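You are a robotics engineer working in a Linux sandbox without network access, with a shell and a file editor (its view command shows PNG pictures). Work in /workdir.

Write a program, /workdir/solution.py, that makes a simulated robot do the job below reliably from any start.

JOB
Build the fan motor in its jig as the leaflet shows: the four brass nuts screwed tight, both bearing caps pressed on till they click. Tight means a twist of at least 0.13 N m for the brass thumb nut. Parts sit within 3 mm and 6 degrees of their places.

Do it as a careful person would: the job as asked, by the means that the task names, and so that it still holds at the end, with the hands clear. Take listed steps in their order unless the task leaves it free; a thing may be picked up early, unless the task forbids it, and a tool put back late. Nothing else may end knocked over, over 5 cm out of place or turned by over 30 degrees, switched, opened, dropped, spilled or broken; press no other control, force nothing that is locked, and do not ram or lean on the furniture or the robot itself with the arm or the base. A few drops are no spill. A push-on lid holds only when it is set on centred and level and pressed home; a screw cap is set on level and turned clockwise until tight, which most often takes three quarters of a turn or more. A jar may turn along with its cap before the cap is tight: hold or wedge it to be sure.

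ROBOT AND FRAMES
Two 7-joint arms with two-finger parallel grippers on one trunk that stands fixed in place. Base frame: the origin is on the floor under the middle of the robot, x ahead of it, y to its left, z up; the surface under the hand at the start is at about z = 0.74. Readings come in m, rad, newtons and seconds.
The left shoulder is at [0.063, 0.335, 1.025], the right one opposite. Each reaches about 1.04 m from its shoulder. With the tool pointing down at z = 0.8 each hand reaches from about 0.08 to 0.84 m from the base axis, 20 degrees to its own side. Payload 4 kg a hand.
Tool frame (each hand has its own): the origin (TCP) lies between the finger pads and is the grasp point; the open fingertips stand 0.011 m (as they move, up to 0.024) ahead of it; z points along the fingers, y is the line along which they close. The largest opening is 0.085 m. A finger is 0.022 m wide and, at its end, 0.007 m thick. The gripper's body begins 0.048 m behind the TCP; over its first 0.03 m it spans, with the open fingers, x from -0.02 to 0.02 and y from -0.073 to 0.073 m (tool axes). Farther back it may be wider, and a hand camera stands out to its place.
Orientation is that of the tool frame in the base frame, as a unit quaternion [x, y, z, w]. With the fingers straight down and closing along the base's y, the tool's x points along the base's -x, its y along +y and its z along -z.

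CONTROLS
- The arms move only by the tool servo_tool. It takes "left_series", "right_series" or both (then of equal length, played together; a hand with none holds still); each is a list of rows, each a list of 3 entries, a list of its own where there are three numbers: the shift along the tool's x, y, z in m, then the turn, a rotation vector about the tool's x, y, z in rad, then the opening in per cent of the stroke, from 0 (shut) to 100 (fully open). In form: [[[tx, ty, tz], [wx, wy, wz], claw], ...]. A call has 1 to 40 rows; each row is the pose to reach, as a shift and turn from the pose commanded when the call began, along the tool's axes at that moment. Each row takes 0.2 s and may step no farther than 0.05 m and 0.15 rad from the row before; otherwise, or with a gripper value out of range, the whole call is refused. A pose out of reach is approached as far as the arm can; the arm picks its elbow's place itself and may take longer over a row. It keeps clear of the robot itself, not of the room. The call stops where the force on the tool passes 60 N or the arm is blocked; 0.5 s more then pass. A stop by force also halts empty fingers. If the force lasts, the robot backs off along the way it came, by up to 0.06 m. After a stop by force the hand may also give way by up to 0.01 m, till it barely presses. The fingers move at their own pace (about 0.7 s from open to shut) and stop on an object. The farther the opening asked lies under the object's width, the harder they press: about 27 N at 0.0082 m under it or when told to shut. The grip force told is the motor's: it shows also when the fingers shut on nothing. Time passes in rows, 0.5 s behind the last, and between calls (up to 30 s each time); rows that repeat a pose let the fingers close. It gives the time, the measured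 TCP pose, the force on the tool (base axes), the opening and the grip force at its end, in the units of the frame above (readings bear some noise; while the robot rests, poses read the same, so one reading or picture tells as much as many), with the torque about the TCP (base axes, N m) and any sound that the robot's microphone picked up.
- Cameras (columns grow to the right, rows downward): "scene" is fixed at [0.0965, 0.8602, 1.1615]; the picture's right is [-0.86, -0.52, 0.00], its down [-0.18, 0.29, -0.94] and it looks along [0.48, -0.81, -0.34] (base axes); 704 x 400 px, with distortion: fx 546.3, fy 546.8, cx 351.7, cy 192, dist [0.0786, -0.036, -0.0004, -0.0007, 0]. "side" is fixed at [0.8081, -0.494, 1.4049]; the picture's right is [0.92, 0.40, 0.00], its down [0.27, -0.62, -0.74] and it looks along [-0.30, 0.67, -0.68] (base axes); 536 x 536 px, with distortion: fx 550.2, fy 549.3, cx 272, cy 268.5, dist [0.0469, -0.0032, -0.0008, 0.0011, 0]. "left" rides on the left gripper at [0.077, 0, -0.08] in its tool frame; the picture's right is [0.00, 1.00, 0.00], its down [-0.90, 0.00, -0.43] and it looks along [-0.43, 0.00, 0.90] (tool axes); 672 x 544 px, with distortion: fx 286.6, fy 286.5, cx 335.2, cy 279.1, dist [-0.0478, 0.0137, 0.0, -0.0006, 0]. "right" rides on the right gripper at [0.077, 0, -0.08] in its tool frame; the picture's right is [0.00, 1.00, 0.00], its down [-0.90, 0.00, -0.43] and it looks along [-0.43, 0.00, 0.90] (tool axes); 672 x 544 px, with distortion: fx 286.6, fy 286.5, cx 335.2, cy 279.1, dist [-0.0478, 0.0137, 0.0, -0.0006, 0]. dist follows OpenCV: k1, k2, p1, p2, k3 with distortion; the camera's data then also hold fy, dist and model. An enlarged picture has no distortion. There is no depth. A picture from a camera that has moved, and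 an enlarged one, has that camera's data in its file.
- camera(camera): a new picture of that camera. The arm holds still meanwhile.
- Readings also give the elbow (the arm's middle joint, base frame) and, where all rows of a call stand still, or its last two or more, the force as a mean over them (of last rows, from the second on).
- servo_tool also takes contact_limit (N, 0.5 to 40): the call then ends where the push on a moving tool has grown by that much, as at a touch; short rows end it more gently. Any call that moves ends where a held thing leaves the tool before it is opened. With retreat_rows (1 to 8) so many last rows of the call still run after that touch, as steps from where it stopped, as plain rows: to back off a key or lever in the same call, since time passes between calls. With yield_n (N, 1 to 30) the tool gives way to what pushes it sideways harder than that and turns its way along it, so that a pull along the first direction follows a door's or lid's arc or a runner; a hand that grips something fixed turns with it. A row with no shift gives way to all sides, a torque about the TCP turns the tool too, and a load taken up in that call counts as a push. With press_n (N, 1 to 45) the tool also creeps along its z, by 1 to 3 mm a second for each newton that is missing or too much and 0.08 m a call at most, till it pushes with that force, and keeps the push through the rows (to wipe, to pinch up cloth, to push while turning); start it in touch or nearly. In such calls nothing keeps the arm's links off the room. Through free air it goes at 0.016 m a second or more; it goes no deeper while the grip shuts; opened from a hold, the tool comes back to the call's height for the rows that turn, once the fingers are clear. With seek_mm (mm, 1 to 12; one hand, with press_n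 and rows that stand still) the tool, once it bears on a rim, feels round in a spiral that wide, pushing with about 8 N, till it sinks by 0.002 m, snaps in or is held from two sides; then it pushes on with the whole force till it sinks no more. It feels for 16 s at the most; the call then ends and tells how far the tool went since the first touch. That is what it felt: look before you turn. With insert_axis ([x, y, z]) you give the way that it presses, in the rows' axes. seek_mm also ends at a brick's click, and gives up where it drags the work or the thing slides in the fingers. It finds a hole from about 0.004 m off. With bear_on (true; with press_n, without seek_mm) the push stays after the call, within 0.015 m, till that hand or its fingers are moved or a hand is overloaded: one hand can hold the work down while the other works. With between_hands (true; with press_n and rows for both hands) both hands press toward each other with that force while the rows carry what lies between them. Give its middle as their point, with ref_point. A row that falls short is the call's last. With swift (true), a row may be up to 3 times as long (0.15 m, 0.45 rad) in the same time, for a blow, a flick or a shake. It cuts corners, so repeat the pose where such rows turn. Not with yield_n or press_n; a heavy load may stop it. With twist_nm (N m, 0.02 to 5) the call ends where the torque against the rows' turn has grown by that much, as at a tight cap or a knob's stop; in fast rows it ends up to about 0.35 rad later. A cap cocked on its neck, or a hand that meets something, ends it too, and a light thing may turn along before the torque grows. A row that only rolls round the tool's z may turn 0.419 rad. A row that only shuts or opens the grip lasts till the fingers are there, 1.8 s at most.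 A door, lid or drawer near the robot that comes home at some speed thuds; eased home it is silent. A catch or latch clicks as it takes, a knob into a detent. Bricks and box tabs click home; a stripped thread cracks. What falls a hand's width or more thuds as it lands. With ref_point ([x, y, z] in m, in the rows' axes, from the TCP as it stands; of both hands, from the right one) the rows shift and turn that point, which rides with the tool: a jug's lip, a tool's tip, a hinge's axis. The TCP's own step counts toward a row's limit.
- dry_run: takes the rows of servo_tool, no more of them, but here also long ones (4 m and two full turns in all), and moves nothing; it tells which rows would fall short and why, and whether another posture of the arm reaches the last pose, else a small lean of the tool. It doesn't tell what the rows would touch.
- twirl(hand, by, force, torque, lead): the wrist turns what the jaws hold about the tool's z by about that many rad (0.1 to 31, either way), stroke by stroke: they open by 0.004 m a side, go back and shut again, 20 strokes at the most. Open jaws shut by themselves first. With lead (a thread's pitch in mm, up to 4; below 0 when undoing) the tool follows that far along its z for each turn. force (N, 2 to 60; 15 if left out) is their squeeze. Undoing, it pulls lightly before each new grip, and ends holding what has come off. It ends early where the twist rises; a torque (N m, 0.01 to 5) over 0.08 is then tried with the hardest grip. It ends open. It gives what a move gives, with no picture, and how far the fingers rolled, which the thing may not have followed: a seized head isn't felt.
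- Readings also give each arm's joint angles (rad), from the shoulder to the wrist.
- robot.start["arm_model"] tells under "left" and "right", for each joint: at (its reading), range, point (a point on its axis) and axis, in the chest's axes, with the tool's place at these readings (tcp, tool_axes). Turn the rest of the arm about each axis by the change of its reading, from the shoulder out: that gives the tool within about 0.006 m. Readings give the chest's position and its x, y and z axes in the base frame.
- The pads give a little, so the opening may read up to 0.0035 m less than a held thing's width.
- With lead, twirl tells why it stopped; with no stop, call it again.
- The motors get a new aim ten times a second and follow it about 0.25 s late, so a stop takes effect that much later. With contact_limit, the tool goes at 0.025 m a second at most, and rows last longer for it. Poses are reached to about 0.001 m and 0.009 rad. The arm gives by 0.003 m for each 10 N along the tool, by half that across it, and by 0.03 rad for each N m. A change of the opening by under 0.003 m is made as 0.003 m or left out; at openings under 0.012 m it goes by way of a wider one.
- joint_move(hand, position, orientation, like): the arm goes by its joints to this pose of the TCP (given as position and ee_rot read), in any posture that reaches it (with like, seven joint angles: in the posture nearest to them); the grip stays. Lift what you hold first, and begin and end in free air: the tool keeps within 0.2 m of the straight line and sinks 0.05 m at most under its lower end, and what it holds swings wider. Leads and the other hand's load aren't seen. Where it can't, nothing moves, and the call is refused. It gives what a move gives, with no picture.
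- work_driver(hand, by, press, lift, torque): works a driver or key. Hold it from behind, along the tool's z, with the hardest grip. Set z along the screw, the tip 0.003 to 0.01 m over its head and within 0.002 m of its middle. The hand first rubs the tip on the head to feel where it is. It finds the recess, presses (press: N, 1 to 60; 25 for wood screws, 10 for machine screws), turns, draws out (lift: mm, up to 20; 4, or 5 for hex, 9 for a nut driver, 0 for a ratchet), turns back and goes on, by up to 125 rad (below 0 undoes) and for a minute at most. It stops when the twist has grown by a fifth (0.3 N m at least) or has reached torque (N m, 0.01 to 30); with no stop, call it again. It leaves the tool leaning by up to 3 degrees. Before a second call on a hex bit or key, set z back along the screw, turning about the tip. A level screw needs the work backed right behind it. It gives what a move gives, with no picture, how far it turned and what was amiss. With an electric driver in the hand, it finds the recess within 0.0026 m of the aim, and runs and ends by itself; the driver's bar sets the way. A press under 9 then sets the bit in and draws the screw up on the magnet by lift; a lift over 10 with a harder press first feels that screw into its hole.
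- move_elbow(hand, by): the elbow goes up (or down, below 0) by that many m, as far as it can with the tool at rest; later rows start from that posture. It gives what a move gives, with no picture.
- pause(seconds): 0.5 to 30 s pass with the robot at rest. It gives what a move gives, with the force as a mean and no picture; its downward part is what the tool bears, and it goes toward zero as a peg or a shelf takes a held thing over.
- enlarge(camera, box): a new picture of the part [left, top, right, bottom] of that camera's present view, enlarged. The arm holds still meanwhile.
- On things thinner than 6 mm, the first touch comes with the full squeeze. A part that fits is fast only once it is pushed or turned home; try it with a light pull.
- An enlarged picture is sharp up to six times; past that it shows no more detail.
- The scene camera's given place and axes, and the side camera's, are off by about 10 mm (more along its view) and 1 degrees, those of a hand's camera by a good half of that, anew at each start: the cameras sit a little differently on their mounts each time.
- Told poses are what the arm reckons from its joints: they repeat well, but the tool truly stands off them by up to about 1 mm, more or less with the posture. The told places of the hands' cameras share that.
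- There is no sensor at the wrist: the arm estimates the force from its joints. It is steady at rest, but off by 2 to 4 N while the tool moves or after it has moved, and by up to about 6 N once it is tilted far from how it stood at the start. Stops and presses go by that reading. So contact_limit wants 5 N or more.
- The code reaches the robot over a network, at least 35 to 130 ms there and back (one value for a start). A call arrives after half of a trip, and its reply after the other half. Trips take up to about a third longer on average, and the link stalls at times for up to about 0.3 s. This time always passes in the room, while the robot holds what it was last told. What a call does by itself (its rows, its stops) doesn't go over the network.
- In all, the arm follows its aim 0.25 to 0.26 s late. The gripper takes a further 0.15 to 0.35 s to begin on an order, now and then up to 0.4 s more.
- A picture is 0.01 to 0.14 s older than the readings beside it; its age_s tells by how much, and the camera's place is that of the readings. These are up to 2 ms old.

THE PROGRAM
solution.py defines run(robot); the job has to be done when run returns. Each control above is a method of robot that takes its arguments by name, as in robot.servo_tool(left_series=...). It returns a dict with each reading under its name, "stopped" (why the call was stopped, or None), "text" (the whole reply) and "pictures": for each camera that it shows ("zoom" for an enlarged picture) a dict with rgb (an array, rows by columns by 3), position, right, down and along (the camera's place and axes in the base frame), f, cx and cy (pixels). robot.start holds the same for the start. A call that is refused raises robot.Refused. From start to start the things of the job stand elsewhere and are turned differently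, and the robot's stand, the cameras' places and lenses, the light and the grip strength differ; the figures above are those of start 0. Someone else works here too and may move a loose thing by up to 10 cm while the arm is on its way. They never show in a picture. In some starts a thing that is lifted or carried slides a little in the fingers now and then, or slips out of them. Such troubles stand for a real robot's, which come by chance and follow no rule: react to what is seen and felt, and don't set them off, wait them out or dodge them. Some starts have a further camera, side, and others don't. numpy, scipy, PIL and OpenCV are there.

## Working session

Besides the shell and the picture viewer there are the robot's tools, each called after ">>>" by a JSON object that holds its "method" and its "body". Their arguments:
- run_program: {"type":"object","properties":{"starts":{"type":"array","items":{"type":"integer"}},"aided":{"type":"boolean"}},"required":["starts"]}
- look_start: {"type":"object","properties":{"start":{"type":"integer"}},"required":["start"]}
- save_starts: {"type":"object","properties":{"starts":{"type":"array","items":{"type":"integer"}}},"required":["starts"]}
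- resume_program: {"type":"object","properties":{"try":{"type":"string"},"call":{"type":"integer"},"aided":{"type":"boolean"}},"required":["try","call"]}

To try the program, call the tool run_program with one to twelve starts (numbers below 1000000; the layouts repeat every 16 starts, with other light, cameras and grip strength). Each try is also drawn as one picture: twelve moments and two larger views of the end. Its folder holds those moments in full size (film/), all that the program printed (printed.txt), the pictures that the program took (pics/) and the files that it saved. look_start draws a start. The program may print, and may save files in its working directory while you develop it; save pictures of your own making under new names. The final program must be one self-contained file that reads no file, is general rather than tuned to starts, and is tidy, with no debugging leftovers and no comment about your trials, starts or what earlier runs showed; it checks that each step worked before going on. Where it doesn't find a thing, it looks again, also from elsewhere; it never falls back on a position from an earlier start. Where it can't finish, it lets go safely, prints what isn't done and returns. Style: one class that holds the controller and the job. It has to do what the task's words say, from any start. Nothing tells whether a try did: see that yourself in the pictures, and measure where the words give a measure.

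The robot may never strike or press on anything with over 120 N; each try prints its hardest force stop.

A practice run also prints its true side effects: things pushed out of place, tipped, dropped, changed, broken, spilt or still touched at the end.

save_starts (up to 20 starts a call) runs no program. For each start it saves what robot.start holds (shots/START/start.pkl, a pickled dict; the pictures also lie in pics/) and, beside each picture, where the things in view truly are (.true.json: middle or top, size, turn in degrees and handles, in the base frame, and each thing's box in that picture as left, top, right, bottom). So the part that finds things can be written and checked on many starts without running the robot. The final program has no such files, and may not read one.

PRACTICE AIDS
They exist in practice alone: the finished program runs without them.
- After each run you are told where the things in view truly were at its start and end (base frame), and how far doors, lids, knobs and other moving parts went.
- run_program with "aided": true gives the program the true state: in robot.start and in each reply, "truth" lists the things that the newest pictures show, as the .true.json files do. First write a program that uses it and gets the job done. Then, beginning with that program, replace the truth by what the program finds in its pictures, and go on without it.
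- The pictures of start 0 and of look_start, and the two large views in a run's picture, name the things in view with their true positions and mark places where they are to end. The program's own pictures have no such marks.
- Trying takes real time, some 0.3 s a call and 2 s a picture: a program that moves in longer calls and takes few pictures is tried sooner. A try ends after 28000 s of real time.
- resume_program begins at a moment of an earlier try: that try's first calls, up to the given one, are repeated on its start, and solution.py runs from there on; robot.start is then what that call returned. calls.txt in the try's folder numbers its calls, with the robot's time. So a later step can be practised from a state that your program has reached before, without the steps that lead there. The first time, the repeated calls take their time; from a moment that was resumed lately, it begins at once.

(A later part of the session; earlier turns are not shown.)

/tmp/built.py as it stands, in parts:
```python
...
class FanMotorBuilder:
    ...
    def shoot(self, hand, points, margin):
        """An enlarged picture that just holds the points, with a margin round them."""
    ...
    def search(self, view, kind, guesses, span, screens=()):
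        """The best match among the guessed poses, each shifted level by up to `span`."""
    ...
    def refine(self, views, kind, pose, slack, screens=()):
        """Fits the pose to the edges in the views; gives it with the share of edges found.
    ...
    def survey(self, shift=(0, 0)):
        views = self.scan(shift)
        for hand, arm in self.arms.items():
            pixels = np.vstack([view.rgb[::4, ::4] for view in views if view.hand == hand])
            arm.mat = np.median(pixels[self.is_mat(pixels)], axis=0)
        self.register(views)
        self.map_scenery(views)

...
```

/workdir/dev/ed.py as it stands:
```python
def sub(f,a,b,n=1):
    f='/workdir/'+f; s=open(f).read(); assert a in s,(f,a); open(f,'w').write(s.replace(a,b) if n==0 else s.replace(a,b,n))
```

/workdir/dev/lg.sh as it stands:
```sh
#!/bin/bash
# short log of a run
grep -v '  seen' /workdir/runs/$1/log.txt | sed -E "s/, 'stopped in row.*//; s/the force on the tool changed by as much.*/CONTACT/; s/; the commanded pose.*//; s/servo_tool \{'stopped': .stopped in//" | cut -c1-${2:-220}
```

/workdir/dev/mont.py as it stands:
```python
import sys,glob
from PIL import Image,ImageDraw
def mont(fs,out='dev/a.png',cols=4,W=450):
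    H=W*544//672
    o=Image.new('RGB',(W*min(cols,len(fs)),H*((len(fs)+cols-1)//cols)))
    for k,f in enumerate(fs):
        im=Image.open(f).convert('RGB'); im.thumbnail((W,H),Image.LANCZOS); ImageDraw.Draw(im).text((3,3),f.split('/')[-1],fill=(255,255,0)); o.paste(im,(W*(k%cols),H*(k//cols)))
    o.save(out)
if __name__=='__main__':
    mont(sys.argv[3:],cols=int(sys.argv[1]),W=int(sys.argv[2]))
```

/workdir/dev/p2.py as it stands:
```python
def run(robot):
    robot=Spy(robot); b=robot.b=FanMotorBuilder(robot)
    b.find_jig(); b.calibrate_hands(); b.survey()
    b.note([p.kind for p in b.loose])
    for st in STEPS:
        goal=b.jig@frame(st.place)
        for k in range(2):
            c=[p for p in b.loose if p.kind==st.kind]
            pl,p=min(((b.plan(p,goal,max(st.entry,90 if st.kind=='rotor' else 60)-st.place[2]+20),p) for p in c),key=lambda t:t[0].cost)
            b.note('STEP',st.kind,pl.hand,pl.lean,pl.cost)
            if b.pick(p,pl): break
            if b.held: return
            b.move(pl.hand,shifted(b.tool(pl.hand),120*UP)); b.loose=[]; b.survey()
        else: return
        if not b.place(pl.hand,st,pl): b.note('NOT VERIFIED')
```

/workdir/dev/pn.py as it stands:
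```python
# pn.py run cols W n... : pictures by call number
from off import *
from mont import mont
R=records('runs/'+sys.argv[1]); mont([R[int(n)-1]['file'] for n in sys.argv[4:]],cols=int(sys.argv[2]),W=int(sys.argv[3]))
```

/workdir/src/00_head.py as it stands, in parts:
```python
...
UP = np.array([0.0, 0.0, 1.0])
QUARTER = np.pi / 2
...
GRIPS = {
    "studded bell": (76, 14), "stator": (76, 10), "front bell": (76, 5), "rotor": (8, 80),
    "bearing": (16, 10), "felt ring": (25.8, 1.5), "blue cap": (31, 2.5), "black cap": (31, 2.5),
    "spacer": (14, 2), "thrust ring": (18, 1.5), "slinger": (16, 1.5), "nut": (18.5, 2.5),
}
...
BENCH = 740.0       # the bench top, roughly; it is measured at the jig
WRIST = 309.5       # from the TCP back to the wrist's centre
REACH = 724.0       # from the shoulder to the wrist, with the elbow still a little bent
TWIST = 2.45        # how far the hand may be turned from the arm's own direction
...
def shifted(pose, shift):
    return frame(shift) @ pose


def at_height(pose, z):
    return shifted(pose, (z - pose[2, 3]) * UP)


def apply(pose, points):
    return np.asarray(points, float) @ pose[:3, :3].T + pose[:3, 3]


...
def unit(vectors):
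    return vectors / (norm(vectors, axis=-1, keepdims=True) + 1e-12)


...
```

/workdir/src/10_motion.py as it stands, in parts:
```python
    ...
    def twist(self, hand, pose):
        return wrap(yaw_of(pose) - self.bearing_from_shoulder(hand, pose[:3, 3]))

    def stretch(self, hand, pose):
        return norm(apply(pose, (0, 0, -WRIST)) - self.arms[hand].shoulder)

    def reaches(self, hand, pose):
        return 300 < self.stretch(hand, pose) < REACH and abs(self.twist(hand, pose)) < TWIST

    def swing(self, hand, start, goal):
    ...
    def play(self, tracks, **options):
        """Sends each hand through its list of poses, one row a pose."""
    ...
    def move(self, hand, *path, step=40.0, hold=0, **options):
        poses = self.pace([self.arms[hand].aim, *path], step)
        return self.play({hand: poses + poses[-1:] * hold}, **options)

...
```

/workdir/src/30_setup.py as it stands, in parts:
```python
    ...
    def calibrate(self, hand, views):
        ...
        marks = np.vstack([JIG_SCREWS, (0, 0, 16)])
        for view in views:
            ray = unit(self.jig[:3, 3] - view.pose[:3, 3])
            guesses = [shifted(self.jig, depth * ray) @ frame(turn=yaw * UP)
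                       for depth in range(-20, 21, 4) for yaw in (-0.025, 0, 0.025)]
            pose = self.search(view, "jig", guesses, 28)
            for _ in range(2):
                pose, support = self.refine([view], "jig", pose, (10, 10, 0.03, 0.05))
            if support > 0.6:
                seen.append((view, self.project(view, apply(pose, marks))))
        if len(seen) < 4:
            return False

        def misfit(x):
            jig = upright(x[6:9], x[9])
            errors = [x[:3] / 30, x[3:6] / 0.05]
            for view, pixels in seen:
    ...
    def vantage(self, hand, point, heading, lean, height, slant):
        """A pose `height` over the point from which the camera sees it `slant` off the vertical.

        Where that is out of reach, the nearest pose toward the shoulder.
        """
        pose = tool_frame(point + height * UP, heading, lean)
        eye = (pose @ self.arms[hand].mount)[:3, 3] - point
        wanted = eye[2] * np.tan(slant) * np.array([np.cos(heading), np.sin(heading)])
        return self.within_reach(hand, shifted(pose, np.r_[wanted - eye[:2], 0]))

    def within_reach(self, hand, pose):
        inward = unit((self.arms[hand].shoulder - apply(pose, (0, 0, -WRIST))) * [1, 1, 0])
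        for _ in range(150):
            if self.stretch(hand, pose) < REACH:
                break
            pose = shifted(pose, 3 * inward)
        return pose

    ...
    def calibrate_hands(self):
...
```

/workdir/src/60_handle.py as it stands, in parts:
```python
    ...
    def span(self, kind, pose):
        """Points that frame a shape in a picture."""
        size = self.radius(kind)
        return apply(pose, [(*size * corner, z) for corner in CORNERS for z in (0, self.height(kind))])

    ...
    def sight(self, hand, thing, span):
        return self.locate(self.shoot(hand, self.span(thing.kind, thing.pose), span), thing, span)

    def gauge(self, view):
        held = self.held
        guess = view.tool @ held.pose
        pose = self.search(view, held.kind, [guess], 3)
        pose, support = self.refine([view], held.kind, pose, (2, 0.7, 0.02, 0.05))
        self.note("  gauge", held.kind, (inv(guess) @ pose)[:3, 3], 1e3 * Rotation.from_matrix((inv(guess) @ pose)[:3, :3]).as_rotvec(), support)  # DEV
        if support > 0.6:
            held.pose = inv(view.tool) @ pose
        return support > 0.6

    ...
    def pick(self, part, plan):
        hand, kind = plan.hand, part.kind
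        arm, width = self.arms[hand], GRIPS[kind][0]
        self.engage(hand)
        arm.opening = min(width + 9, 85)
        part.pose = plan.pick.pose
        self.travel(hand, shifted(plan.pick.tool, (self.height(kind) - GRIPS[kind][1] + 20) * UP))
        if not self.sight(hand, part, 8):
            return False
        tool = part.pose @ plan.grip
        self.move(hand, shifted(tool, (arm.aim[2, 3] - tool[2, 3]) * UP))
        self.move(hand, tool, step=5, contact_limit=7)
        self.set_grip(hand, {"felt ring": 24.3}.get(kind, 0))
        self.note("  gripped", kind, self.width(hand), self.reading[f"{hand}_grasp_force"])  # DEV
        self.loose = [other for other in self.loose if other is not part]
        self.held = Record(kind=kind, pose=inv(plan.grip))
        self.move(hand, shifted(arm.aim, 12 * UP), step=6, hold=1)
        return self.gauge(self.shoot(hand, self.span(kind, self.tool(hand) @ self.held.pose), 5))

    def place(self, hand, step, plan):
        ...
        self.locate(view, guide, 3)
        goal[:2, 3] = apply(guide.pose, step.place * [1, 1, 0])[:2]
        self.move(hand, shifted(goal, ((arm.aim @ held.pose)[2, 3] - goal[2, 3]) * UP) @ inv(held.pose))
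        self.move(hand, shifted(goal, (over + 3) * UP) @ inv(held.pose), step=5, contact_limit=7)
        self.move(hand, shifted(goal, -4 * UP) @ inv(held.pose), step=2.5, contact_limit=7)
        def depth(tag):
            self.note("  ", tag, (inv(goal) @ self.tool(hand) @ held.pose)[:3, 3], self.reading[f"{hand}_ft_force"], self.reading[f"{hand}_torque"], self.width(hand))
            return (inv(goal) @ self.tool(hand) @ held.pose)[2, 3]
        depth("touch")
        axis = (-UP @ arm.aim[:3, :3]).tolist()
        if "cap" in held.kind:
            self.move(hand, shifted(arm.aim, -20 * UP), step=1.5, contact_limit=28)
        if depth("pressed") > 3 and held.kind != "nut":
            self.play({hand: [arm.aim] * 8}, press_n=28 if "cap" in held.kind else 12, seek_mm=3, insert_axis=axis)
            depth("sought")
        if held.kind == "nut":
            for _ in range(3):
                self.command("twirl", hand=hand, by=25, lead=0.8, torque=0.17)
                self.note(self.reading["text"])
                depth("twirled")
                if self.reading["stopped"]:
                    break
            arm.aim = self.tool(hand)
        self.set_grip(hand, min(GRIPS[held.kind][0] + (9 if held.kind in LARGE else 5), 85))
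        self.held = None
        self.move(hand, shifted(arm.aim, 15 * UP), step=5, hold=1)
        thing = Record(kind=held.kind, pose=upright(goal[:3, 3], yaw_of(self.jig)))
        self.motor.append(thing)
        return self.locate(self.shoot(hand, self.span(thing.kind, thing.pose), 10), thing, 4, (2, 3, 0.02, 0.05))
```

View /workdir/dev/a.png

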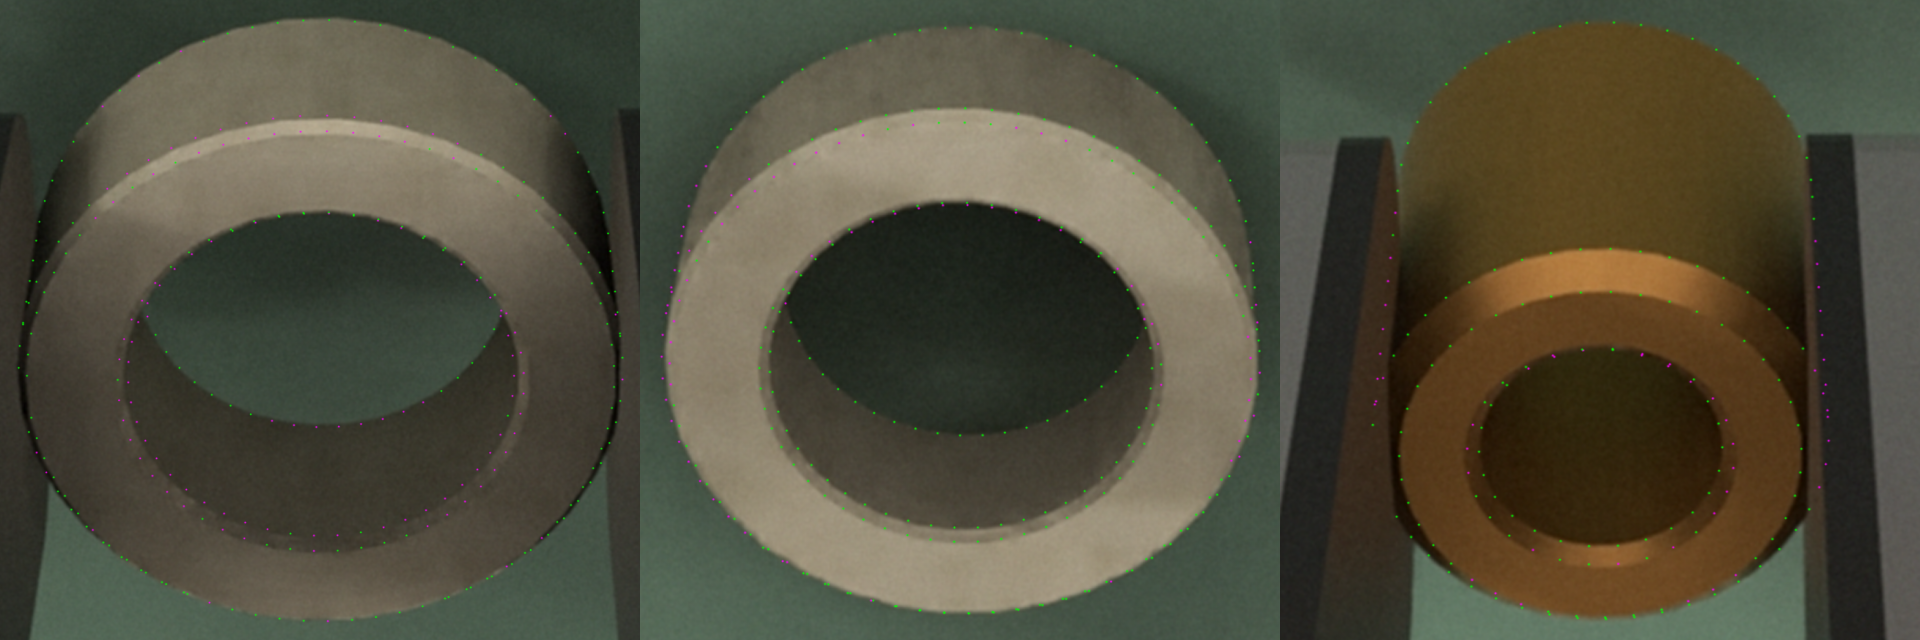

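```bash
cd /workdir/dev && python3 - <<'E'
from ed import sub
sub('src/10_motion.py','''    def reaches(self, hand, pose):
        return 300 < self.stretch(hand, pose) < REACH and abs(self.twist(hand, pose)) < TWIST
''','''    def bend(self, hand, pose):
        """How far the wrist is bent down, with the elbow on top; near zero it would flip over."""
        wrist = apply(pose, (0, 0, -WRIST)) - self.arms[hand].shoulder
        cosine = (wrist @ wrist + FOREARM ** 2 - UPPER_ARM ** 2) / (2 * FOREARM * norm(wrist))
        forearm = np.arcsin(unit(wrist)[2]) - np.arccos(np.clip(cosine, -1, 1))
        return forearm + QUARTER - np.arctan2(pose[:3, 2] @ unit(wrist * [1, 1, 0]), -pose[2, 2])

    def reaches(self, hand, pose):
        return (275 < self.stretch(hand, pose) < REACH and abs(self.twist(hand, pose)) < TWIST
                and 0.2 < self.bend(hand, pose) < 1.95)
''')
sub('src/00_head.py','''WRIST = 309.5 ''','''UPPER_ARM, FOREARM = 420.8, 314.5
WRIST = 309.5 ''')
sub('src/30_setup.py','''        return self.within_reach(hand, shifted(pose, np.r_[wanted - eye[:2], 0]))
''','''        pose = self.within_reach(hand, shifted(pose, np.r_[wanted - eye[:2], 0]))
        if lean > -0.3 and (self.bend(hand, pose) < 0.35 or self.stretch(hand, pose) < 300):
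            return self.vantage(hand, point, heading, lean - 0.05, height, slant + 0.04)
        return pose
''')
sub('src/60_handle.py','''        pose = self.search(view, held.kind, [guess], 3)
        pose, support = self.refine([view], held.kind, pose, (2, 0.7, 0.02, 0.05))
''','''        squash = np.diag([1, min((view.width + 0.4) / GRIPS[held.kind][0], 1), 1, 1])
        fits = []
        for slides in ([0], np.arange(1, 12.0)):
            pose = self.search(view, held.kind, [shifted(guess, -d * UP) @ squash for d in slides], 2)
            fits.append(self.refine([view], held.kind, pose, (2, 0.7, 0.02, 0.05)))
        pose, support = max(fits, key=lambda fit: fit[1])
        pose = pose @ inv(squash)
''')
sub('src/60_handle.py','self.tool(hand) @ self.held.pose), 5))','self.tool(hand) @ self.held.pose), 20))')
sub('src/60_handle.py','self.span(thing.kind, thing.pose), span), thing','self.span(thing.kind, thing.pose), 20), thing')
sub('src/60_handle.py','self.span(thing.kind, thing.pose), 10), thing','self.span(thing.kind, thing.pose), 20), thing')
sub('src/60_handle.py','support > 0.6','support > 0.5',0)
sub('src/60_handle.py','''        depth("touch")
        axis = (-UP @ arm.aim[:3, :3]).tolist()
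''','''        for k in range(7):
            if depth("touch") < {"nut": 9.3, "blue cap": 5, "black cap": 5}.get(held.kind, 3):
                break
            self.shoot(hand, self.span(held.kind, self.tool(hand) @ held.pose), 20)
            self.move(hand, shifted(arm.aim, 2 * UP))
            tool = shifted(goal, (np.cos(k * 1.05), np.sin(k * 1.05), -4)) @ inv(held.pose)
            self.move(hand, at_height(tool, arm.aim[2, 3]))
            self.move(hand, tool, step=2, contact_limit=7)
''')
sub('src/60_handle.py','''        if depth("pressed") > 3 and held.kind != "nut":
            self.play({hand: [arm.aim] * 8}, press_n=28 if "cap" in held.kind else 12, seek_mm=3, insert_axis=axis)
            depth("sought")
''','''            depth("pressed")
''')
sub('dev/p2.py','''            c=[p for p in b.loose if p.kind==st.kind]
''','''            c=[p for p in b.loose if p.kind==st.kind]
            if not c: return
''')
sub('dev/p2.py','''b.calibrate_hands(); b.survey()
''','''b.calibrate_hands(); b.survey()
    if len(b.loose)<17: b.survey((-50,-60))
''')
E
cd ..; dev/build.sh dev/p2.py
```

```text
1038 solution.py
```

>>> {"method": "run_program", "body": {"starts": [10,8,15], "aided": true}}

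```text
start 10: the program ran to its end; ended at 469 s after 345 calls; force stops 0; side effects: mo nut0 is still touched; picture: runs/010_start10/film.png
truly, at the start (base frame, m): studded end bell middle [0.628, 0.123, 0.78], turned 99.0 degrees; front end bell middle [0.607, -0.174, 0.756], turned -63.0 degrees; sleeve bearing middle [0.405, -0.059, 0.748], turned -81.0 degrees; felt oil ring middle [0.364, 0.027, 0.744], turned -40.0 degrees; sleeve bearing middle [0.431, -0.103, 0.748], turned 53.0 degrees; felt oil ring middle [0.339, -0.202, 0.744], turned 118.0 degrees; wound stator middle [0.371, 0.216, 0.758], turned -91.0 degrees; motor rotor middle [0.612, -0.027, 0.799], turned -57.0 degrees; nylon spacer middle [0.521, 0.095, 0.745], turned -168.0 degrees; thrust ring middle [0.418, 0.043, 0.744], turned 117.0 degrees; oil slinger middle [0.503, 0.145, 0.744], turned 171.0 degrees; blue bearing cap middle [0.641, 0.261, 0.745], turned 155.0 degrees; black bearing cap middle [0.402, -0.201, 0.745], turned 110.0 degrees; brass thumb nut middle [0.331, -0.05, 0.745], turned -143.0 degrees; brass thumb nut middle [0.333, -0.114, 0.745], turned 132.0 degrees; brass thumb nut middle [0.352, -0.297, 0.745], turned 180.0 degrees
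truly, at the end (base frame, m): studded end bell middle [0.531, -0.02, 0.796], turned 90.0 degrees; front end bell middle [0.531, -0.02, 0.818], turned -90.0 degrees; sleeve bearing middle [0.531, -0.02, 0.768], turned -120.0 degrees; felt oil ring middle [0.531, -0.02, 0.773], turned -83.0 degrees; sleeve bearing middle [0.504, -0.104, 0.748], turned 49.0 degrees; felt oil ring middle [0.339, -0.202, 0.744], turned 118.0 degrees; wound stator middle [0.531, -0.02, 0.794], turned -90.0 degrees; motor rotor middle [0.531, -0.02, 0.807], turned -56.0 degrees; nylon spacer middle [0.532, -0.021, 0.809], turned 149.0 degrees; thrust ring middle [0.519, -0.011, 0.812], turned -91.0 degrees; oil slinger middle [0.503, 0.145, 0.744], turned 171.0 degrees; blue bearing cap middle [0.531, -0.02, 0.774], turned 165.0 degrees; black bearing cap middle [0.402, -0.201, 0.745], turned 110.0 degrees; brass thumb nut middle [0.331, -0.05, 0.757], turned -143.0 degrees; brass thumb nut middle [0.333, -0.114, 0.745], turned 132.0 degrees; brass thumb nut middle [0.352, -0.297, 0.745], turned 180.0 degrees

start 8: the program ran to its end; ended at 456 s after 319 calls; force stops 0; side effects: mo nut2 is still touched; picture: runs/010_start8/film.png
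truly, at the start (base frame, m): studded end bell middle [0.624, 0.043, 0.78], turned -116.0 degrees; front end bell middle [0.605, -0.181, 0.756], turned 105.0 degrees; sleeve bearing middle [0.378, 0.152, 0.748], turned 99.0 degrees; felt oil ring middle [0.5, 0.233, 0.744], turned 27.0 degrees; sleeve bearing middle [0.424, -0.071, 0.748], turned -98.0 degrees; felt oil ring middle [0.402, -0.148, 0.744], turned -69.0 degrees; wound stator middle [0.509, 0.153, 0.758], turned 11.0 degrees; motor rotor middle [0.61, -0.381, 0.799], turned -40.0 degrees; nylon spacer middle [0.403, 0.28, 0.745], turned 166.0 degrees; thrust ring middle [0.55, 0.251, 0.744], turned 100.0 degrees; oil slinger middle [0.447, 0.029, 0.744], turned -66.0 degrees; blue bearing cap middle [0.309, 0.073, 0.745], turned 128.0 degrees; black bearing cap middle [0.345, -0.116, 0.745], turned 52.0 degrees; brass thumb nut middle [0.632, -0.268, 0.745], turned -121.0 degrees; brass thumb nut middle [0.42, -0.303, 0.745], turned -91.0 degrees; brass thumb nut middle [0.393, -0.018, 0.745], turned 84.0 degrees
truly, at the end (base frame, m): studded end bell middle [0.529, -0.07, 0.796], turned -90.0 degrees; front end bell middle [0.53, -0.069, 0.818], turned 180.0 degrees; sleeve bearing middle [0.529, -0.07, 0.768], turned 61.0 degrees; felt oil ring middle [0.529, -0.07, 0.773], turned -28.0 degrees; sleeve bearing middle [0.424, -0.071, 0.748], turned -98.0 degrees; felt oil ring middle [0.402, -0.148, 0.744], turned -69.0 degrees; wound stator middle [0.529, -0.069, 0.794], turned 0.0 degrees; motor rotor middle [0.529, -0.07, 0.807], turned -8.0 degrees; nylon spacer middle [0.529, -0.07, 0.809], turned 109.0 degrees; thrust ring middle [0.529, -0.07, 0.817], turned 22.0 degrees; oil slinger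 middle [0.447, 0.029, 0.744], turned -66.0 degrees; blue bearing cap middle [0.529, -0.07, 0.774], turned 47.0 degrees; black bearing cap middle [0.345, -0.116, 0.745], turned 52.0 degrees; brass thumb nut middle [0.632, -0.268, 0.745], turned -121.0 degrees; brass thumb nut middle [0.42, -0.303, 0.745], turned -91.0 degrees; brass thumb nut middle [0.393, -0.018, 0.757], turned 84.0 degrees

start 15: the program ran to its end; ended at 513 s after 360 calls; force stops 0; side effects: mo nut3 is still touched; picture: runs/010_start15/film.png
truly, at the start (base frame, m): studded end bell middle [0.625, 0.102, 0.78], turned 179.0 degrees; front end bell middle [0.616, -0.179, 0.756], turned 18.0 degrees; sleeve bearing middle [0.308, -0.168, 0.748], turned 31.0 degrees; felt oil ring middle [0.372, 0.056, 0.744], turned -70.0 degrees; sleeve bearing middle [0.557, 0.021, 0.748], turned -53.0 degrees; felt oil ring middle [0.468, -0.151, 0.744], turned 117.0 degrees; wound stator middle [0.499, 0.113, 0.758], turned -17.0 degrees; motor rotor middle [0.366, -0.076, 0.799], turned 176.0 degrees; nylon spacer middle [0.479, 0.186, 0.745], turned 30.0 degrees; thrust ring middle [0.425, 0.194, 0.744], turned -54.0 degrees; oil slinger middle [0.49, 0.257, 0.744], turned -46.0 degrees; blue bearing cap middle [0.407, 0.112, 0.745], turned 12.0 degrees; black bearing cap middle [0.364, -0.171, 0.745], turned -125.0 degrees; brass thumb nut middle [0.42, -0.205, 0.745], turned 40.0 degrees; brass thumb nut middle [0.386, -0.256, 0.745], turned -50.0 degrees; brass thumb nut middle [0.458, -0.091, 0.745], turned -76.0 degrees
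truly, at the end (base frame, m): studded end bell middle [0.529, -0.07, 0.796], turned -180.0 degrees; front end bell middle [0.53, -0.071, 0.84], turned 90.0 degrees; sleeve bearing middle [0.308, -0.168, 0.748], turned 31.0 degrees; felt oil ring middle [0.529, -0.07, 0.773], turned -113.0 degrees; sleeve bearing middle [0.529, -0.07, 0.768], turned -119.0 degrees; felt oil ring middle [0.468, -0.151, 0.744], turned 117.0 degrees; wound stator middle [0.529, -0.071, 0.794], turned -90.0 degrees; motor rotor middle [0.529, -0.07, 0.807], turned -170.0 degrees; nylon spacer middle [0.529, -0.07, 0.809], turned -92.0 degrees; thrust ring middle [0.529, -0.07, 0.817], turned -89.0 degrees; oil slinger middle [0.49, 0.257, 0.744], turned -46.0 degrees; blue bearing cap middle [0.529, -0.07, 0.774], turned -45.0 degrees; black bearing cap middle [0.364, -0.171, 0.745], turned -125.0 degrees; brass thumb nut middle [0.42, -0.205, 0.745], turned 40.0 degrees; brass thumb nut middle [0.386, -0.256, 0.745], turned -50.0 degrees; brass thumb nut middle [0.458, -0.091, 0.745], turned -76.0 degrees
```

```bash
cd /workdir; dev/lg.sh 010_start10 130 | grep -v CONTACT | sed -n '/STEP felt/,$p'; grep -i "sound\|heard\|click" runs/010_start*/log.txt | cut -c1-600
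```

```text
170#88 STEP felt ring right 0 1.47
175#91   locate felt ring [-3.48, 0.41, -0.29] 0.0 0.83
178#94   gripped felt ring 24.7 1.3
180#96   gauge felt ring [-0.33, 0.36, 0.61] [-7.1, -4.53, -0.02] 0.78
185#99   gauge felt ring [0.19, -0.03, 0.27] [-0.89, -3.72, -0.0] 0.81
185#99   locate studded bell [0.04, 0.03, -0.22] 0.29 0.84
190#102    touch [-0.17, 0.82, -0.52] [0.2, -1.4, 2.3] [-0.04, 0.22, 0.38] 24.7
192#105   locate felt ring [0.02, 0.79, -0.12] 0.02 0.89
192#105 STEP blue cap left 0 3.51
201#109   locate blue cap [-0.74, 0.78, 0.04] 0.0 0.92
205#112   gripped blue cap 29.9 43.7
206#114   gauge blue cap [1.58, -0.3, 1.13] [2.49, -12.31, -0.02] 0.87
213#117   gauge blue cap [0.65, -0.09, -4.95] [-3.38, 8.16, -0.04] 0.81
213#117   locate studded bell [1.76, -0.99, -0.1] -0.78 0.88
216#120    touch [0.65, -0.56, 9.09] [-0.9, -1.2, 1.8] [0.39, -0.04, -0.11] 29.9
220#124    touch [1.35, 0.05, 2.89] [-0.6, 0.2, 1.4] [-0.01, -0.17, -0.16] 29.9
224#125    pressed [1.49, -0.15, 1.51] [-1.6, -0.5, 1.6] [0.31, -0.23, -0.01] 29.9
226#128   locate blue cap [0.21, -0.15, 0.32] 0.01 0.88
226#128 STEP stator left 0 2.0
231#131   locate stator [-0.98, 0.31, -0.54] 0.8 0.97
236#134   gripped stator 75.9 43.6
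238#136   gauge stator [0.48, -0.31, 0.15] [-3.82, -3.4, -1.7] 0.93
243#139   gauge stator [0.02, 0.01, 0.0] [0.87, 0.03, -0.2] 0.92
243#139   locate studded bell [0.26, -0.34, 0.02] -0.02 0.51
247#142    touch [0.16, -0.03, 36.61] [-0.3, -1.5, -5.5] [0.21, -0.15, -0.2] 75.9
250#146    touch [0.36, 0.02, 37.01] [-0.5, -0.1, -7.0] [0.14, -0.1, -0.19] 75.9
254#150    touch [0.11, 0.98, 37.01] [-0.7, 0.1, -5.6] [0.18, 0.02, -0.11] 75.9
260#154    touch [-0.94, 0.97, 0.01] [-1.0, -1.1, -5.1] [0.18, -0.17, -0.09] 75.9
263#157   locate stator [-0.72, 0.79, 0.09] 1.85 0.76
263#157 STEP rotor left 0 0.0
267#160   locate rotor [-0.54, -0.71, -0.03] 0.0 0.84
272#163   gripped rotor 8.1 43.9
273#165   gauge rotor [0.78, -0.47, -0.04] [-2.66, -5.42, 0.02] 0.74
280#169   gauge rotor [0.33, 0.23, -0.53] [2.38, -8.68, 0.03] 0.72
280#169   locate stator [0.09, 0.17, 0.11] 0.7 0.8
286#172    touch [0.01, 0.39, 4.37] [-0.3, -0.7, -1.9] [0.21, -0.13, -0.24] 8.1
289#176    touch [0.72, 0.26, 4.37] [-0.8, -0.3, -2.4] [-0.01, -0.06, -0.18] 8.1
292#180    touch [-0.26, 0.81, 4.37] [-0.9, -2.2, -1.1] [0.27, -0.18, -0.15] 8.1
296#184    touch [-1.22, 0.28, 4.27] [0.3, -1.3, -2.1] [0.24, -0.03, -0.07] 8.1
299#188    touch [-0.77, -1.1, 4.27] [0.6, -1.2, -1.5] [0.26, 0.02, -0.26] 8.1
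302#192    touch [-0.09, -0.69, 4.37] [-1.6, -1.5, -1.7] [0.29, -0.27, -0.28] 8.1
305#196    touch [0.75, -0.68, 4.27] [-0.9, 0.0, -2.0] [0.03, -0.22, -0.3] 8.1
311#203   locate rotor [-1.35, 1.18, 3.56] 0.19 0.7
311#203 STEP spacer right 0 27.68
323#207   locate spacer [-3.51, 0.82, 0.31] 0.0 0.75
326#210   gripped spacer 14.0 43.8
328#212   gauge spacer [-0.82, 0.6, -0.84] [4.81, -0.52, 0.01] 0.66
331#214   gauge spacer [-0.62, -0.09, -0.58] [2.37, 14.79, 0.04] 0.62
331#214   locate rotor [-0.99, 0.13, 0.41] -0.0 0.49
339#217    touch [-1.01, 0.13, 3.53] [-0.6, -1.0, 1.5] [-0.06, 0.2, 0.34] 14.0
343#221    touch [-0.13, 0.03, 3.94] [-1.6, -0.1, 0.5] [-0.38, 0.23, 0.22] 14.0
346#225    touch [0.34, 0.99, 3.83] [-1.6, -0.3, -0.4] [-0.26, -0.01, 0.29] 14.0
349#229    touch [0.14, 0.79, 3.73] [-0.2, -0.6, 0.1] [-0.15, 0.15, 0.25] 14.0
352#233    touch [-0.55, 0.39, 3.23] [0.7, -1.4, 1.3] [0.26, 0.37, 0.13] 14.0
355#237    touch [-0.81, -0.12, 3.53] [1.0, -1.9, -0.4] [0.11, 0.36, 0.18] 14.0
358#241    touch [-0.25, -0.11, 3.63] [0.4, -1.5, 1.1] [0.2, 0.33, 0.14] 14.0
364#248   locate spacer [-0.74, -0.16, 2.21] 0.01 0.59
364#248 STEP thrust ring left 0 1.29
374#252   locate thrust ring [-1.99, 0.13, 0.39] 0.0 0.8
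378#255   gripped thrust ring 17.9 44.5
379#257   gauge thrust ring [0.88, -0.4, 0.29] [-3.04, -21.23, -0.04] 0.76
382#259   gauge thrust ring [0.33, 0.01, 0.32] [-1.37, -6.9, 0.04] 0.79
382#259   locate rotor [0.9, 0.01, 0.46] -0.0 0.72
386#262    touch [1.07, 0.69, 58.66] [-0.3, -1.1, -0.2] [0.36, -0.05, -0.01] 17.9
389#266    touch [1.68, 0.79, 58.46] [-1.1, -0.6, -0.4] [0.13, -0.25, -0.2] 17.9
392#270    touch [0.78, 1.29, 58.46] [-1.6, -1.2, -0.4] [0.29, -0.32, -0.02] 17.9
395#274    touch [0.35, 0.34, 58.46] [-0.4, -0.1, -0.7] [0.08, -0.16, -0.15] 17.9
399#278    touch [-0.0, -1.04, 58.56] [-0.4, 0.2, -0.3] [0.16, -0.18, -0.13] 17.9
402#282    touch [0.37, -0.98, 58.76] [-0.3, -1.1, -1.1] [0.33, -0.14, -0.11] 17.9
405#286    touch [1.2, -0.06, 58.76] [-1.0, -0.2, -1.1] [0.15, -0.18, 0.09] 17.9
411#293   locate thrust ring [-1.54, 1.08, -0.5] 0.0 0.24
411#293 NOT VERIFIED
411#293 STEP front bell right 0 0.71
418#296   locate front bell [-0.97, 1.79, -0.1] 0.22 0.9
424#299   gripped front bell 75.9 43.3
425#301   gauge front bell [-0.24, 0.39, -0.37] [-7.22, -5.69, -2.65] 0.89
430#304   gauge front bell [-0.03, -0.05, -0.04] [-0.55, 0.35, 0.2] 0.9
430#304   locate stator [-0.6, 0.76, 0.08] -4.02 0.39
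435#307    touch [0.04, 0.36, 34.06] [0.3, 0.8, 1.3] [-0.18, 0.2, 0.11] 75.9
438#311    touch [1.24, -0.13, 34.26] [0.7, -0.4, 0.4] [0.04, 0.27, 0.24] 75.9
441#315    touch [0.54, 0.47, 34.26] [0.6, -1.0, 0.4] [0.1, 0.05, 0.46] 75.9
446#319    touch [-1.06, 0.99, 22.36] [-0.3, -1.4, 1.6] [0.12, 0.13, 0.36] 75.9
449#323    touch [-1.06, 0.89, 22.36] [-0.4, 0.5, -0.2] [-0.17, 0.18, 0.28] 75.9
452#327    touch [-1.26, 0.49, 22.16] [-0.6, 1.4, -0.4] [-0.23, 0.38, 0.21] 75.9
456#331    touch [-1.1, -0.01, 22.26] [-0.7, 1.1, 0.0] [-0.15, 0.4, 0.44] 75.9
461#338   locate front bell [3.61, 1.68, 0.83] 3.38 0.19
461#338 NOT VERIFIED
461#338 STEP nut right 0 0.0
464#340   locate nut [-2.08, -0.91, -0.05] 0.0 0.62
468#343   gripped nut 17.7 44.2
469#345   gauge nut [0.73, 0.52, -0.03] [4.42, 1.49, 0.0] 0.43
runs/010_start10/log.txt:   >#125 servo_tool {'stopped': "stopped in row 14 (left hand): the force on the tool changed by as much as was asked; the commanded pose now lies on the row's line, as far along as the tool got", 'heard': 'snap', 'stopped in row 14 (left hand)': "the force on the tool changed by as much as was asked; the commanded pose now lies on the row's line, as far along as the tool got"}
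runs/010_start15/log.txt:   >#138 servo_tool {'stopped': "stopped in row 14 (right hand): the force on the tool changed by as much as was asked; the commanded pose now lies on the row's line, as far along as the tool got", 'heard': 'snap', 'stopped in row 14 (right hand)': "the force on the tool changed by as much as was asked; the commanded pose now lies on the row's line, as far along as the tool got"}
runs/010_start8/log.txt:   >#118 servo_tool {'heard': 'snap'}
```

```bash
cd /workdir && for s in 8 15; do dev/lg.sh 010_start$s 130 | grep -v CONTACT | sed -n '/STEP st/,$p' | sed -E 's/(touch \[[^]]*\]).*/\1/' | awk '/touch/{printf "%s", $0; next}{print}' | grep -v "gripped"; done; python3 dev/pn.py 010_start10 6 330 117 139 143 169 214 248 259 263 304 308 324 345
```

```text
98#49 STEP studded bell left 0 0.1
117#52   locate studded bell [-0.75, -0.09, -0.51] -1.38 0.87
124#57   gauge studded bell [0.35, -0.55, -0.23] [2.45, -0.79, -2.69] 0.83
128#60   gauge studded bell [0.02, -0.03, -0.01] [-0.11, -0.25, -0.12] 0.84
128#60   locate jig [1.06, -0.2, -0.68] 0.14 0.71
133#63    touch [-0.16, -0.33, -0.81]136#66   locate studded bell [-0.26, -0.51, -0.87] -2.9 0.86
136#66 STEP bearing right 0 0.05
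147#70   locate bearing [-0.27, 0.05, 0.55] 0.0 0.89
152#75   gauge bearing [0.24, -0.63, 0.2] [-11.62, -3.13, -0.05] 0.81
158#78   gauge bearing [0.05, -0.03, 0.11] [-1.79, -0.28, -0.0] 0.77
158#78   locate studded bell [-0.72, 0.09, 1.57] -4.53 0.82
163#81    touch [0.16, 0.19, 0.3]166#84   locate bearing [-0.58, 0.5, 0.46] 0.0 0.89
166#84 STEP felt ring right 0 1.35
171#87   locate felt ring [-0.28, -0.22, 0.19] 0.0 0.85
176#92   gauge felt ring [0.05, -0.47, -1.05] [-7.21, 1.05, 0.01] 0.77
184#96   gauge felt ring [-0.05, -0.01, 0.01] [-1.81, 0.62, 0.0] 0.73
184#96   locate studded bell [-0.1, 0.36, -0.16] 0.58 0.83
188#99    touch [0.39, 0.15, -2.28]190#102   locate felt ring [0.03, -0.4, 0.12] 0.0 0.91
190#102 STEP blue cap left 0 2.92
200#106   locate blue cap [-0.23, 0.39, -0.24] 0.0 0.88
205#111   gauge blue cap [0.0, -0.64, 0.4] [4.59, -8.22, -0.02] 0.92
213#115   gauge blue cap [0.14, 0.04, 0.11] [1.17, -0.66, -0.01] 0.92
213#115   locate studded bell [0.18, 0.66, -1.54] 5.4 0.79
   >#118 servo_tool {'heard': 'snap'}
218#118    touch [0.36, -0.03, -0.7]221#119    pressed [0.8, 0.21, -3.2] [-1.2, 1.8, 2.2] [-0.26, -0.05, 0.13] 30.0
224#122   locate blue cap [0.15, -0.51, -0.79] 0.01 0.91
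224#122 STEP stator right 0 0.13
235#126   locate stator [-0.49, 0.1, 0.66] 0.35 0.97
241#131   gauge stator [-0.41, -0.44, -0.89] [-0.89, -5.78, -5.17] 0.93
245#134   gauge stator [-0.0, 0.0, -0.02] [0.11, 0.11, 0.34] 0.95
245#134   locate studded bell [-0.01, -0.43, 0.68] -14.8 0.52
250#137    touch [-0.08, 0.15, 37.13]253#141    touch [0.52, -0.3, 37.43]256#145    touch [0.17, 1.14, 38.23]259#149    touch [-0.93, 0.85, 38.43]266#153    touch [-0.63, -0.25, 0.23]268#156   locate stator [-0.72, 0.11, 0.11] -0.54 0.78
268#156 STEP rotor right 0 0.0
272#159   locate rotor [-0.07, -0.22, 0.46] 0.0 0.9
279#164   gauge rotor [0.43, 0.19, -0.63] [7.07, -8.42, 0.01] 0.83
286#168   gauge rotor [0.23, -0.11, -0.39] [-1.06, -6.01, 0.01] 0.83
286#168   locate stator [0.06, 0.23, 0.17] 0.19 0.81
292#171    touch [-0.31, -0.7, 3.9]295#175    touch [1.0, -0.15, 3.9]298#179    touch [1.63, 0.44, 3.9]302#183    touch [0.64, 0.57, 4.0]305#187    touch [-0.39, 0.15, 3.9]308#191    touch [-0.56, -0.82, 3.8]311#195    touch [-0.79, -0.99, 4.0]316#202   locate rotor [-1.54, -1.46, 3.44] -0.17 0.72
316#202 STEP spacer right 0 27.39
321#205   locate spacer [0.06, 0.3, 0.83] 0.0 0.79
326#210   gauge spacer [0.04, -0.4, -0.48] [2.15, -14.3, 0.01] 0.74
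331#212   gauge spacer [0.4, -0.05, 0.51] [-0.36, -3.33, 0.02] 0.67
331#212   locate rotor [0.2, 0.96, 0.54] 0.0 0.56
334#215    touch [1.43, -0.12, 67.57]344#220    touch [1.97, 0.29, 5.87]347#224    touch [0.83, 0.73, 5.77]350#228    touch [0.83, 0.94, 5.87]353#232    touch [0.28, 0.98, 6.18]356#236    touch [0.18, -0.16, 6.07]360#240    touch [0.37, -0.71, 6.07]365#247   locate spacer [-2.77, 0.12, 0.81] -0.0 0.66
365#247 STEP thrust ring left 0 1.03
374#251   locate thrust ring [-0.41, 0.13, 0.17] 0.0 0.78
379#256   gauge thrust ring [1.01, -0.66, 0.51] [1.62, -17.22, -0.02] 0.72
383#258   gauge thrust ring [0.47, 0.02, 0.51] [0.83, -8.15, 0.03] 0.77
383#258   locate rotor [-0.3, -0.14, -0.09] 0.0 0.56
390#261    touch [0.63, 0.76, 5.55]394#265    touch [0.43, 0.86, 5.55]397#269    touch [-0.26, 0.3, 5.85]400#273    touch [-0.24, 0.26, 5.85]403#277    touch [0.06, -0.07, 6.04]406#281    touch [0.96, -0.1, 6.04]410#285    touch [0.4, 1.13, 5.45]415#292   locate thrust ring [0.84, 2.2, 2.16] 0.04 0.56
415#292 STEP front bell right 0 1.13
424#296   locate front bell [0.41, -0.63, 0.45] -0.4 0.9
431#301   gauge front bell [0.06, -0.39, -0.37] [1.66, -1.61, 1.14] 0.92
438#305   gauge front bell [-0.01, -0.01, -0.04] [0.53, 0.17, -0.14] 0.9
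438#305   locate stator [-0.51, 0.31, 0.01] -0.09 0.42
444#308    touch [0.53, 0.44, 0.32]447#311   locate front bell [0.49, 0.42, 0.27] 2.27 0.79
447#311 STEP nut right 0 0.0
451#314   locate nut [0.95, -2.42, 0.44] 0.0 0.62
456#319   gauge nut [0.06, -0.85, 0.05] [-8.69, -3.3, 0.0] 0.37
100#49 STEP studded bell left 0 0.13
119#52   locate studded bell [-0.09, 0.71, 0.08] 1.24 0.88
128#57   gauge studded bell [-0.04, 0.37, -0.37] [-2.7, -0.63, 2.91] 0.88
131#59   gauge studded bell [-0.03, -0.01, -0.02] [-0.32, -0.04, -0.16] 0.84
131#59   locate jig [-0.06, -0.51, -0.39] 1.28 0.76
136#62    touch [0.24, -0.22, -0.28]138#65   locate studded bell [0.28, -0.55, -0.28] 0.45 0.83
138#65 STEP bearing right 0 0.19
149#69   locate bearing [0.22, -0.26, 0.47] 0.0 0.88
155#74   gauge bearing [0.54, 0.17, 0.63] [0.51, -1.22, 0.0] 0.82
162#78   gauge bearing [0.07, 0.01, 0.09] [0.19, -0.27, 0.0] 0.76
162#78   locate studded bell [-0.49, 1.4, 0.89] 2.85 0.83
167#81    touch [0.07, 0.17, 0.08]170#84   locate bearing [-0.3, 0.2, -0.05] -0.0 0.91
170#84 STEP felt ring left 0 1.27
180#88   locate felt ring [-0.31, 0.71, -0.31] 0.0 0.88
185#93   gauge felt ring [-0.14, 0.32, -1.14] [4.65, -3.97, -0.0] 0.78
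191#96   gauge felt ring [-0.23, -0.01, -0.22] [2.6, 4.38, 0.01] 0.71
191#96   locate studded bell [0.19, -0.5, -0.79] 5.91 0.76
196#99    touch [0.74, -0.1, -3.33]198#102   locate felt ring [-0.63, -0.26, -1.11] -0.01 0.86
198#102 STEP blue cap right 0 2.77
210#106   locate blue cap [-0.49, 0.64, 0.62] 0.0 0.84
215#111   gauge blue cap [0.74, 0.21, 0.74] [2.51, -14.83, -0.01] 0.88
221#114   gauge blue cap [0.06, -0.01, 0.08] [1.29, -0.39, 0.0] 0.88
221#114   locate studded bell [-0.32, 0.76, 0.67] -4.83 0.84
225#117    touch [0.88, 0.18, 8.37]228#121    touch [1.18, -0.22, 8.27]232#125    touch [0.88, 0.58, 8.57]235#129    touch [0.18, 1.28, 8.47]238#133    touch [0.23, 0.58, 7.97]242#137    touch [0.58, -0.67, 2.47]246#138    pressed [1.63, -0.82, -2.23] [-0.7, -1.4, 1.2] [0.0, -0.04, -0.1] 30.0
249#141   locate blue cap [0.16, -0.27, 0.62] -0.0 0.89
249#141 STEP stator left 0 2.02
258#145   locate stator [8.14, -4.49, 0.05] -29.33 0.11
265#156 STEP stator left 0 2.02
279#159   locate stator [-0.14, 0.63, -0.34] -0.6 0.97
285#164   gauge stator [-0.19, 0.33, -0.41] [-1.73, -4.86, 0.57] 0.98
290#167   gauge stator [0.02, -0.02, -0.03] [-0.51, -0.09, 0.41] 0.96
290#167   locate studded bell [0.33, -1.3, -0.51] 1.47 0.55
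298#170    touch [0.1, -0.03, -0.33]301#173   locate stator [-0.25, -0.41, -0.57] 1.45 0.78
301#173 STEP rotor left 0 0.0
305#176   locate rotor [-0.04, -0.87, -0.23] 0.0 0.86
311#181   gauge rotor [-0.27, -0.02, -0.4] [-4.55, -5.83, -0.01] 0.82
317#184   gauge rotor [0.12, 0.04, -0.4] [0.22, -4.72, 0.01] 0.76
317#184   locate stator [-0.23, -0.3, 0.11] 0.3 0.83
324#187    touch [-0.04, 0.44, 3.31]327#191    touch [0.61, 0.52, 3.41]330#195    touch [0.54, 1.3, 3.51]334#199    touch [-0.54, 0.54, 3.21]337#203    touch [-0.28, -0.49, 3.5]340#207    touch [0.4, -0.49, 3.5]344#211    touch [0.65, -0.3, 3.31]349#218   locate rotor [-0.72, 1.79, 2.84] 0.1 0.69
349#218 STEP spacer left 0.28 14.97
354#221   locate spacer [-0.14, 0.44, 0.38] 0.0 0.88
360#226   gauge spacer [0.02, 0.19, -0.44] [-6.52, -7.83, 0.02] 0.78
364#228   gauge spacer [-0.11, -0.03, -0.1] [-0.73, 1.41, -0.0] 0.73
364#228   locate rotor [0.94, -0.78, 0.45] -0.0 0.57
368#231    touch [0.66, 0.62, 65.79]378#235    touch [-0.08, 0.97, 4.28]381#239    touch [-0.28, 0.93, 4.58]384#243    touch [-0.68, -0.44, 4.79]388#247    touch [0.31, -0.22, 4.39]391#251    touch [0.77, -0.01, 4.49]394#255    touch [0.54, 0.21, 4.48]400#262   locate spacer [0.4, -0.46, 3.48] -0.02 0.87
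400#262 STEP thrust ring left 0 1.24
405#265   locate thrust ring [-0.1, 0.56, 0.27] 0.0 0.78
411#270   gauge thrust ring [0.03, 0.23, 0.49] [-3.78, 3.36, 0.02] 0.7
415#272   gauge thrust ring [0.23, -0.0, 0.28] [1.51, -3.05, -0.02] 0.71
415#272   locate rotor [-1.32, 0.23, 0.19] -0.0 0.67
419#275    touch [1.29, 1.05, 56.5]427#279    touch [1.1, 0.81, 5.1]430#283    touch [0.72, 0.78, 4.9]434#287    touch [-0.2, 0.4, 5.3]437#291    touch [-0.24, -0.64, 5.5]441#295    touch [1.15, -0.72, 5.1]444#299    touch [1.04, 0.19, 5.1]450#306   locate thrust ring [0.16, 1.38, 2.27] 0.01 0.62
450#306 STEP front bell right 0 0.95
460#310   locate front bell [-0.27, 2.1, -0.19] -0.18 0.87
467#315   gauge front bell [0.67, 0.2, -0.23] [2.73, -1.7, 1.23] 0.92
473#319   gauge front bell [-0.02, 0.05, -0.01] [0.58, 0.25, -0.43] 0.9
473#319   locate stator [-0.51, 1.59, 0.42] -3.2 0.4
478#322    touch [-0.22, 0.74, 21.97]482#326    touch [0.92, 0.74, 21.97]485#330    touch [1.02, 0.74, 22.07]488#334    touch [-0.48, 1.04, 21.87]492#338    touch [-0.58, 0.74, 21.97]495#342    touch [-0.18, 0.44, 21.97]498#346    touch [0.02, -0.06, 21.77]504#353   locate front bell [2.52, 1.8, 0.21] -3.26 0.31
504#353 NOT VERIFIED
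504#353 STEP nut right 0 0.0
508#355   locate nut [-0.3, 0.14, 0.13] 0.0 0.53
513#360   gauge nut [0.96, 0.32, 0.11] [7.28, 2.66, 0.02] 0.42
```

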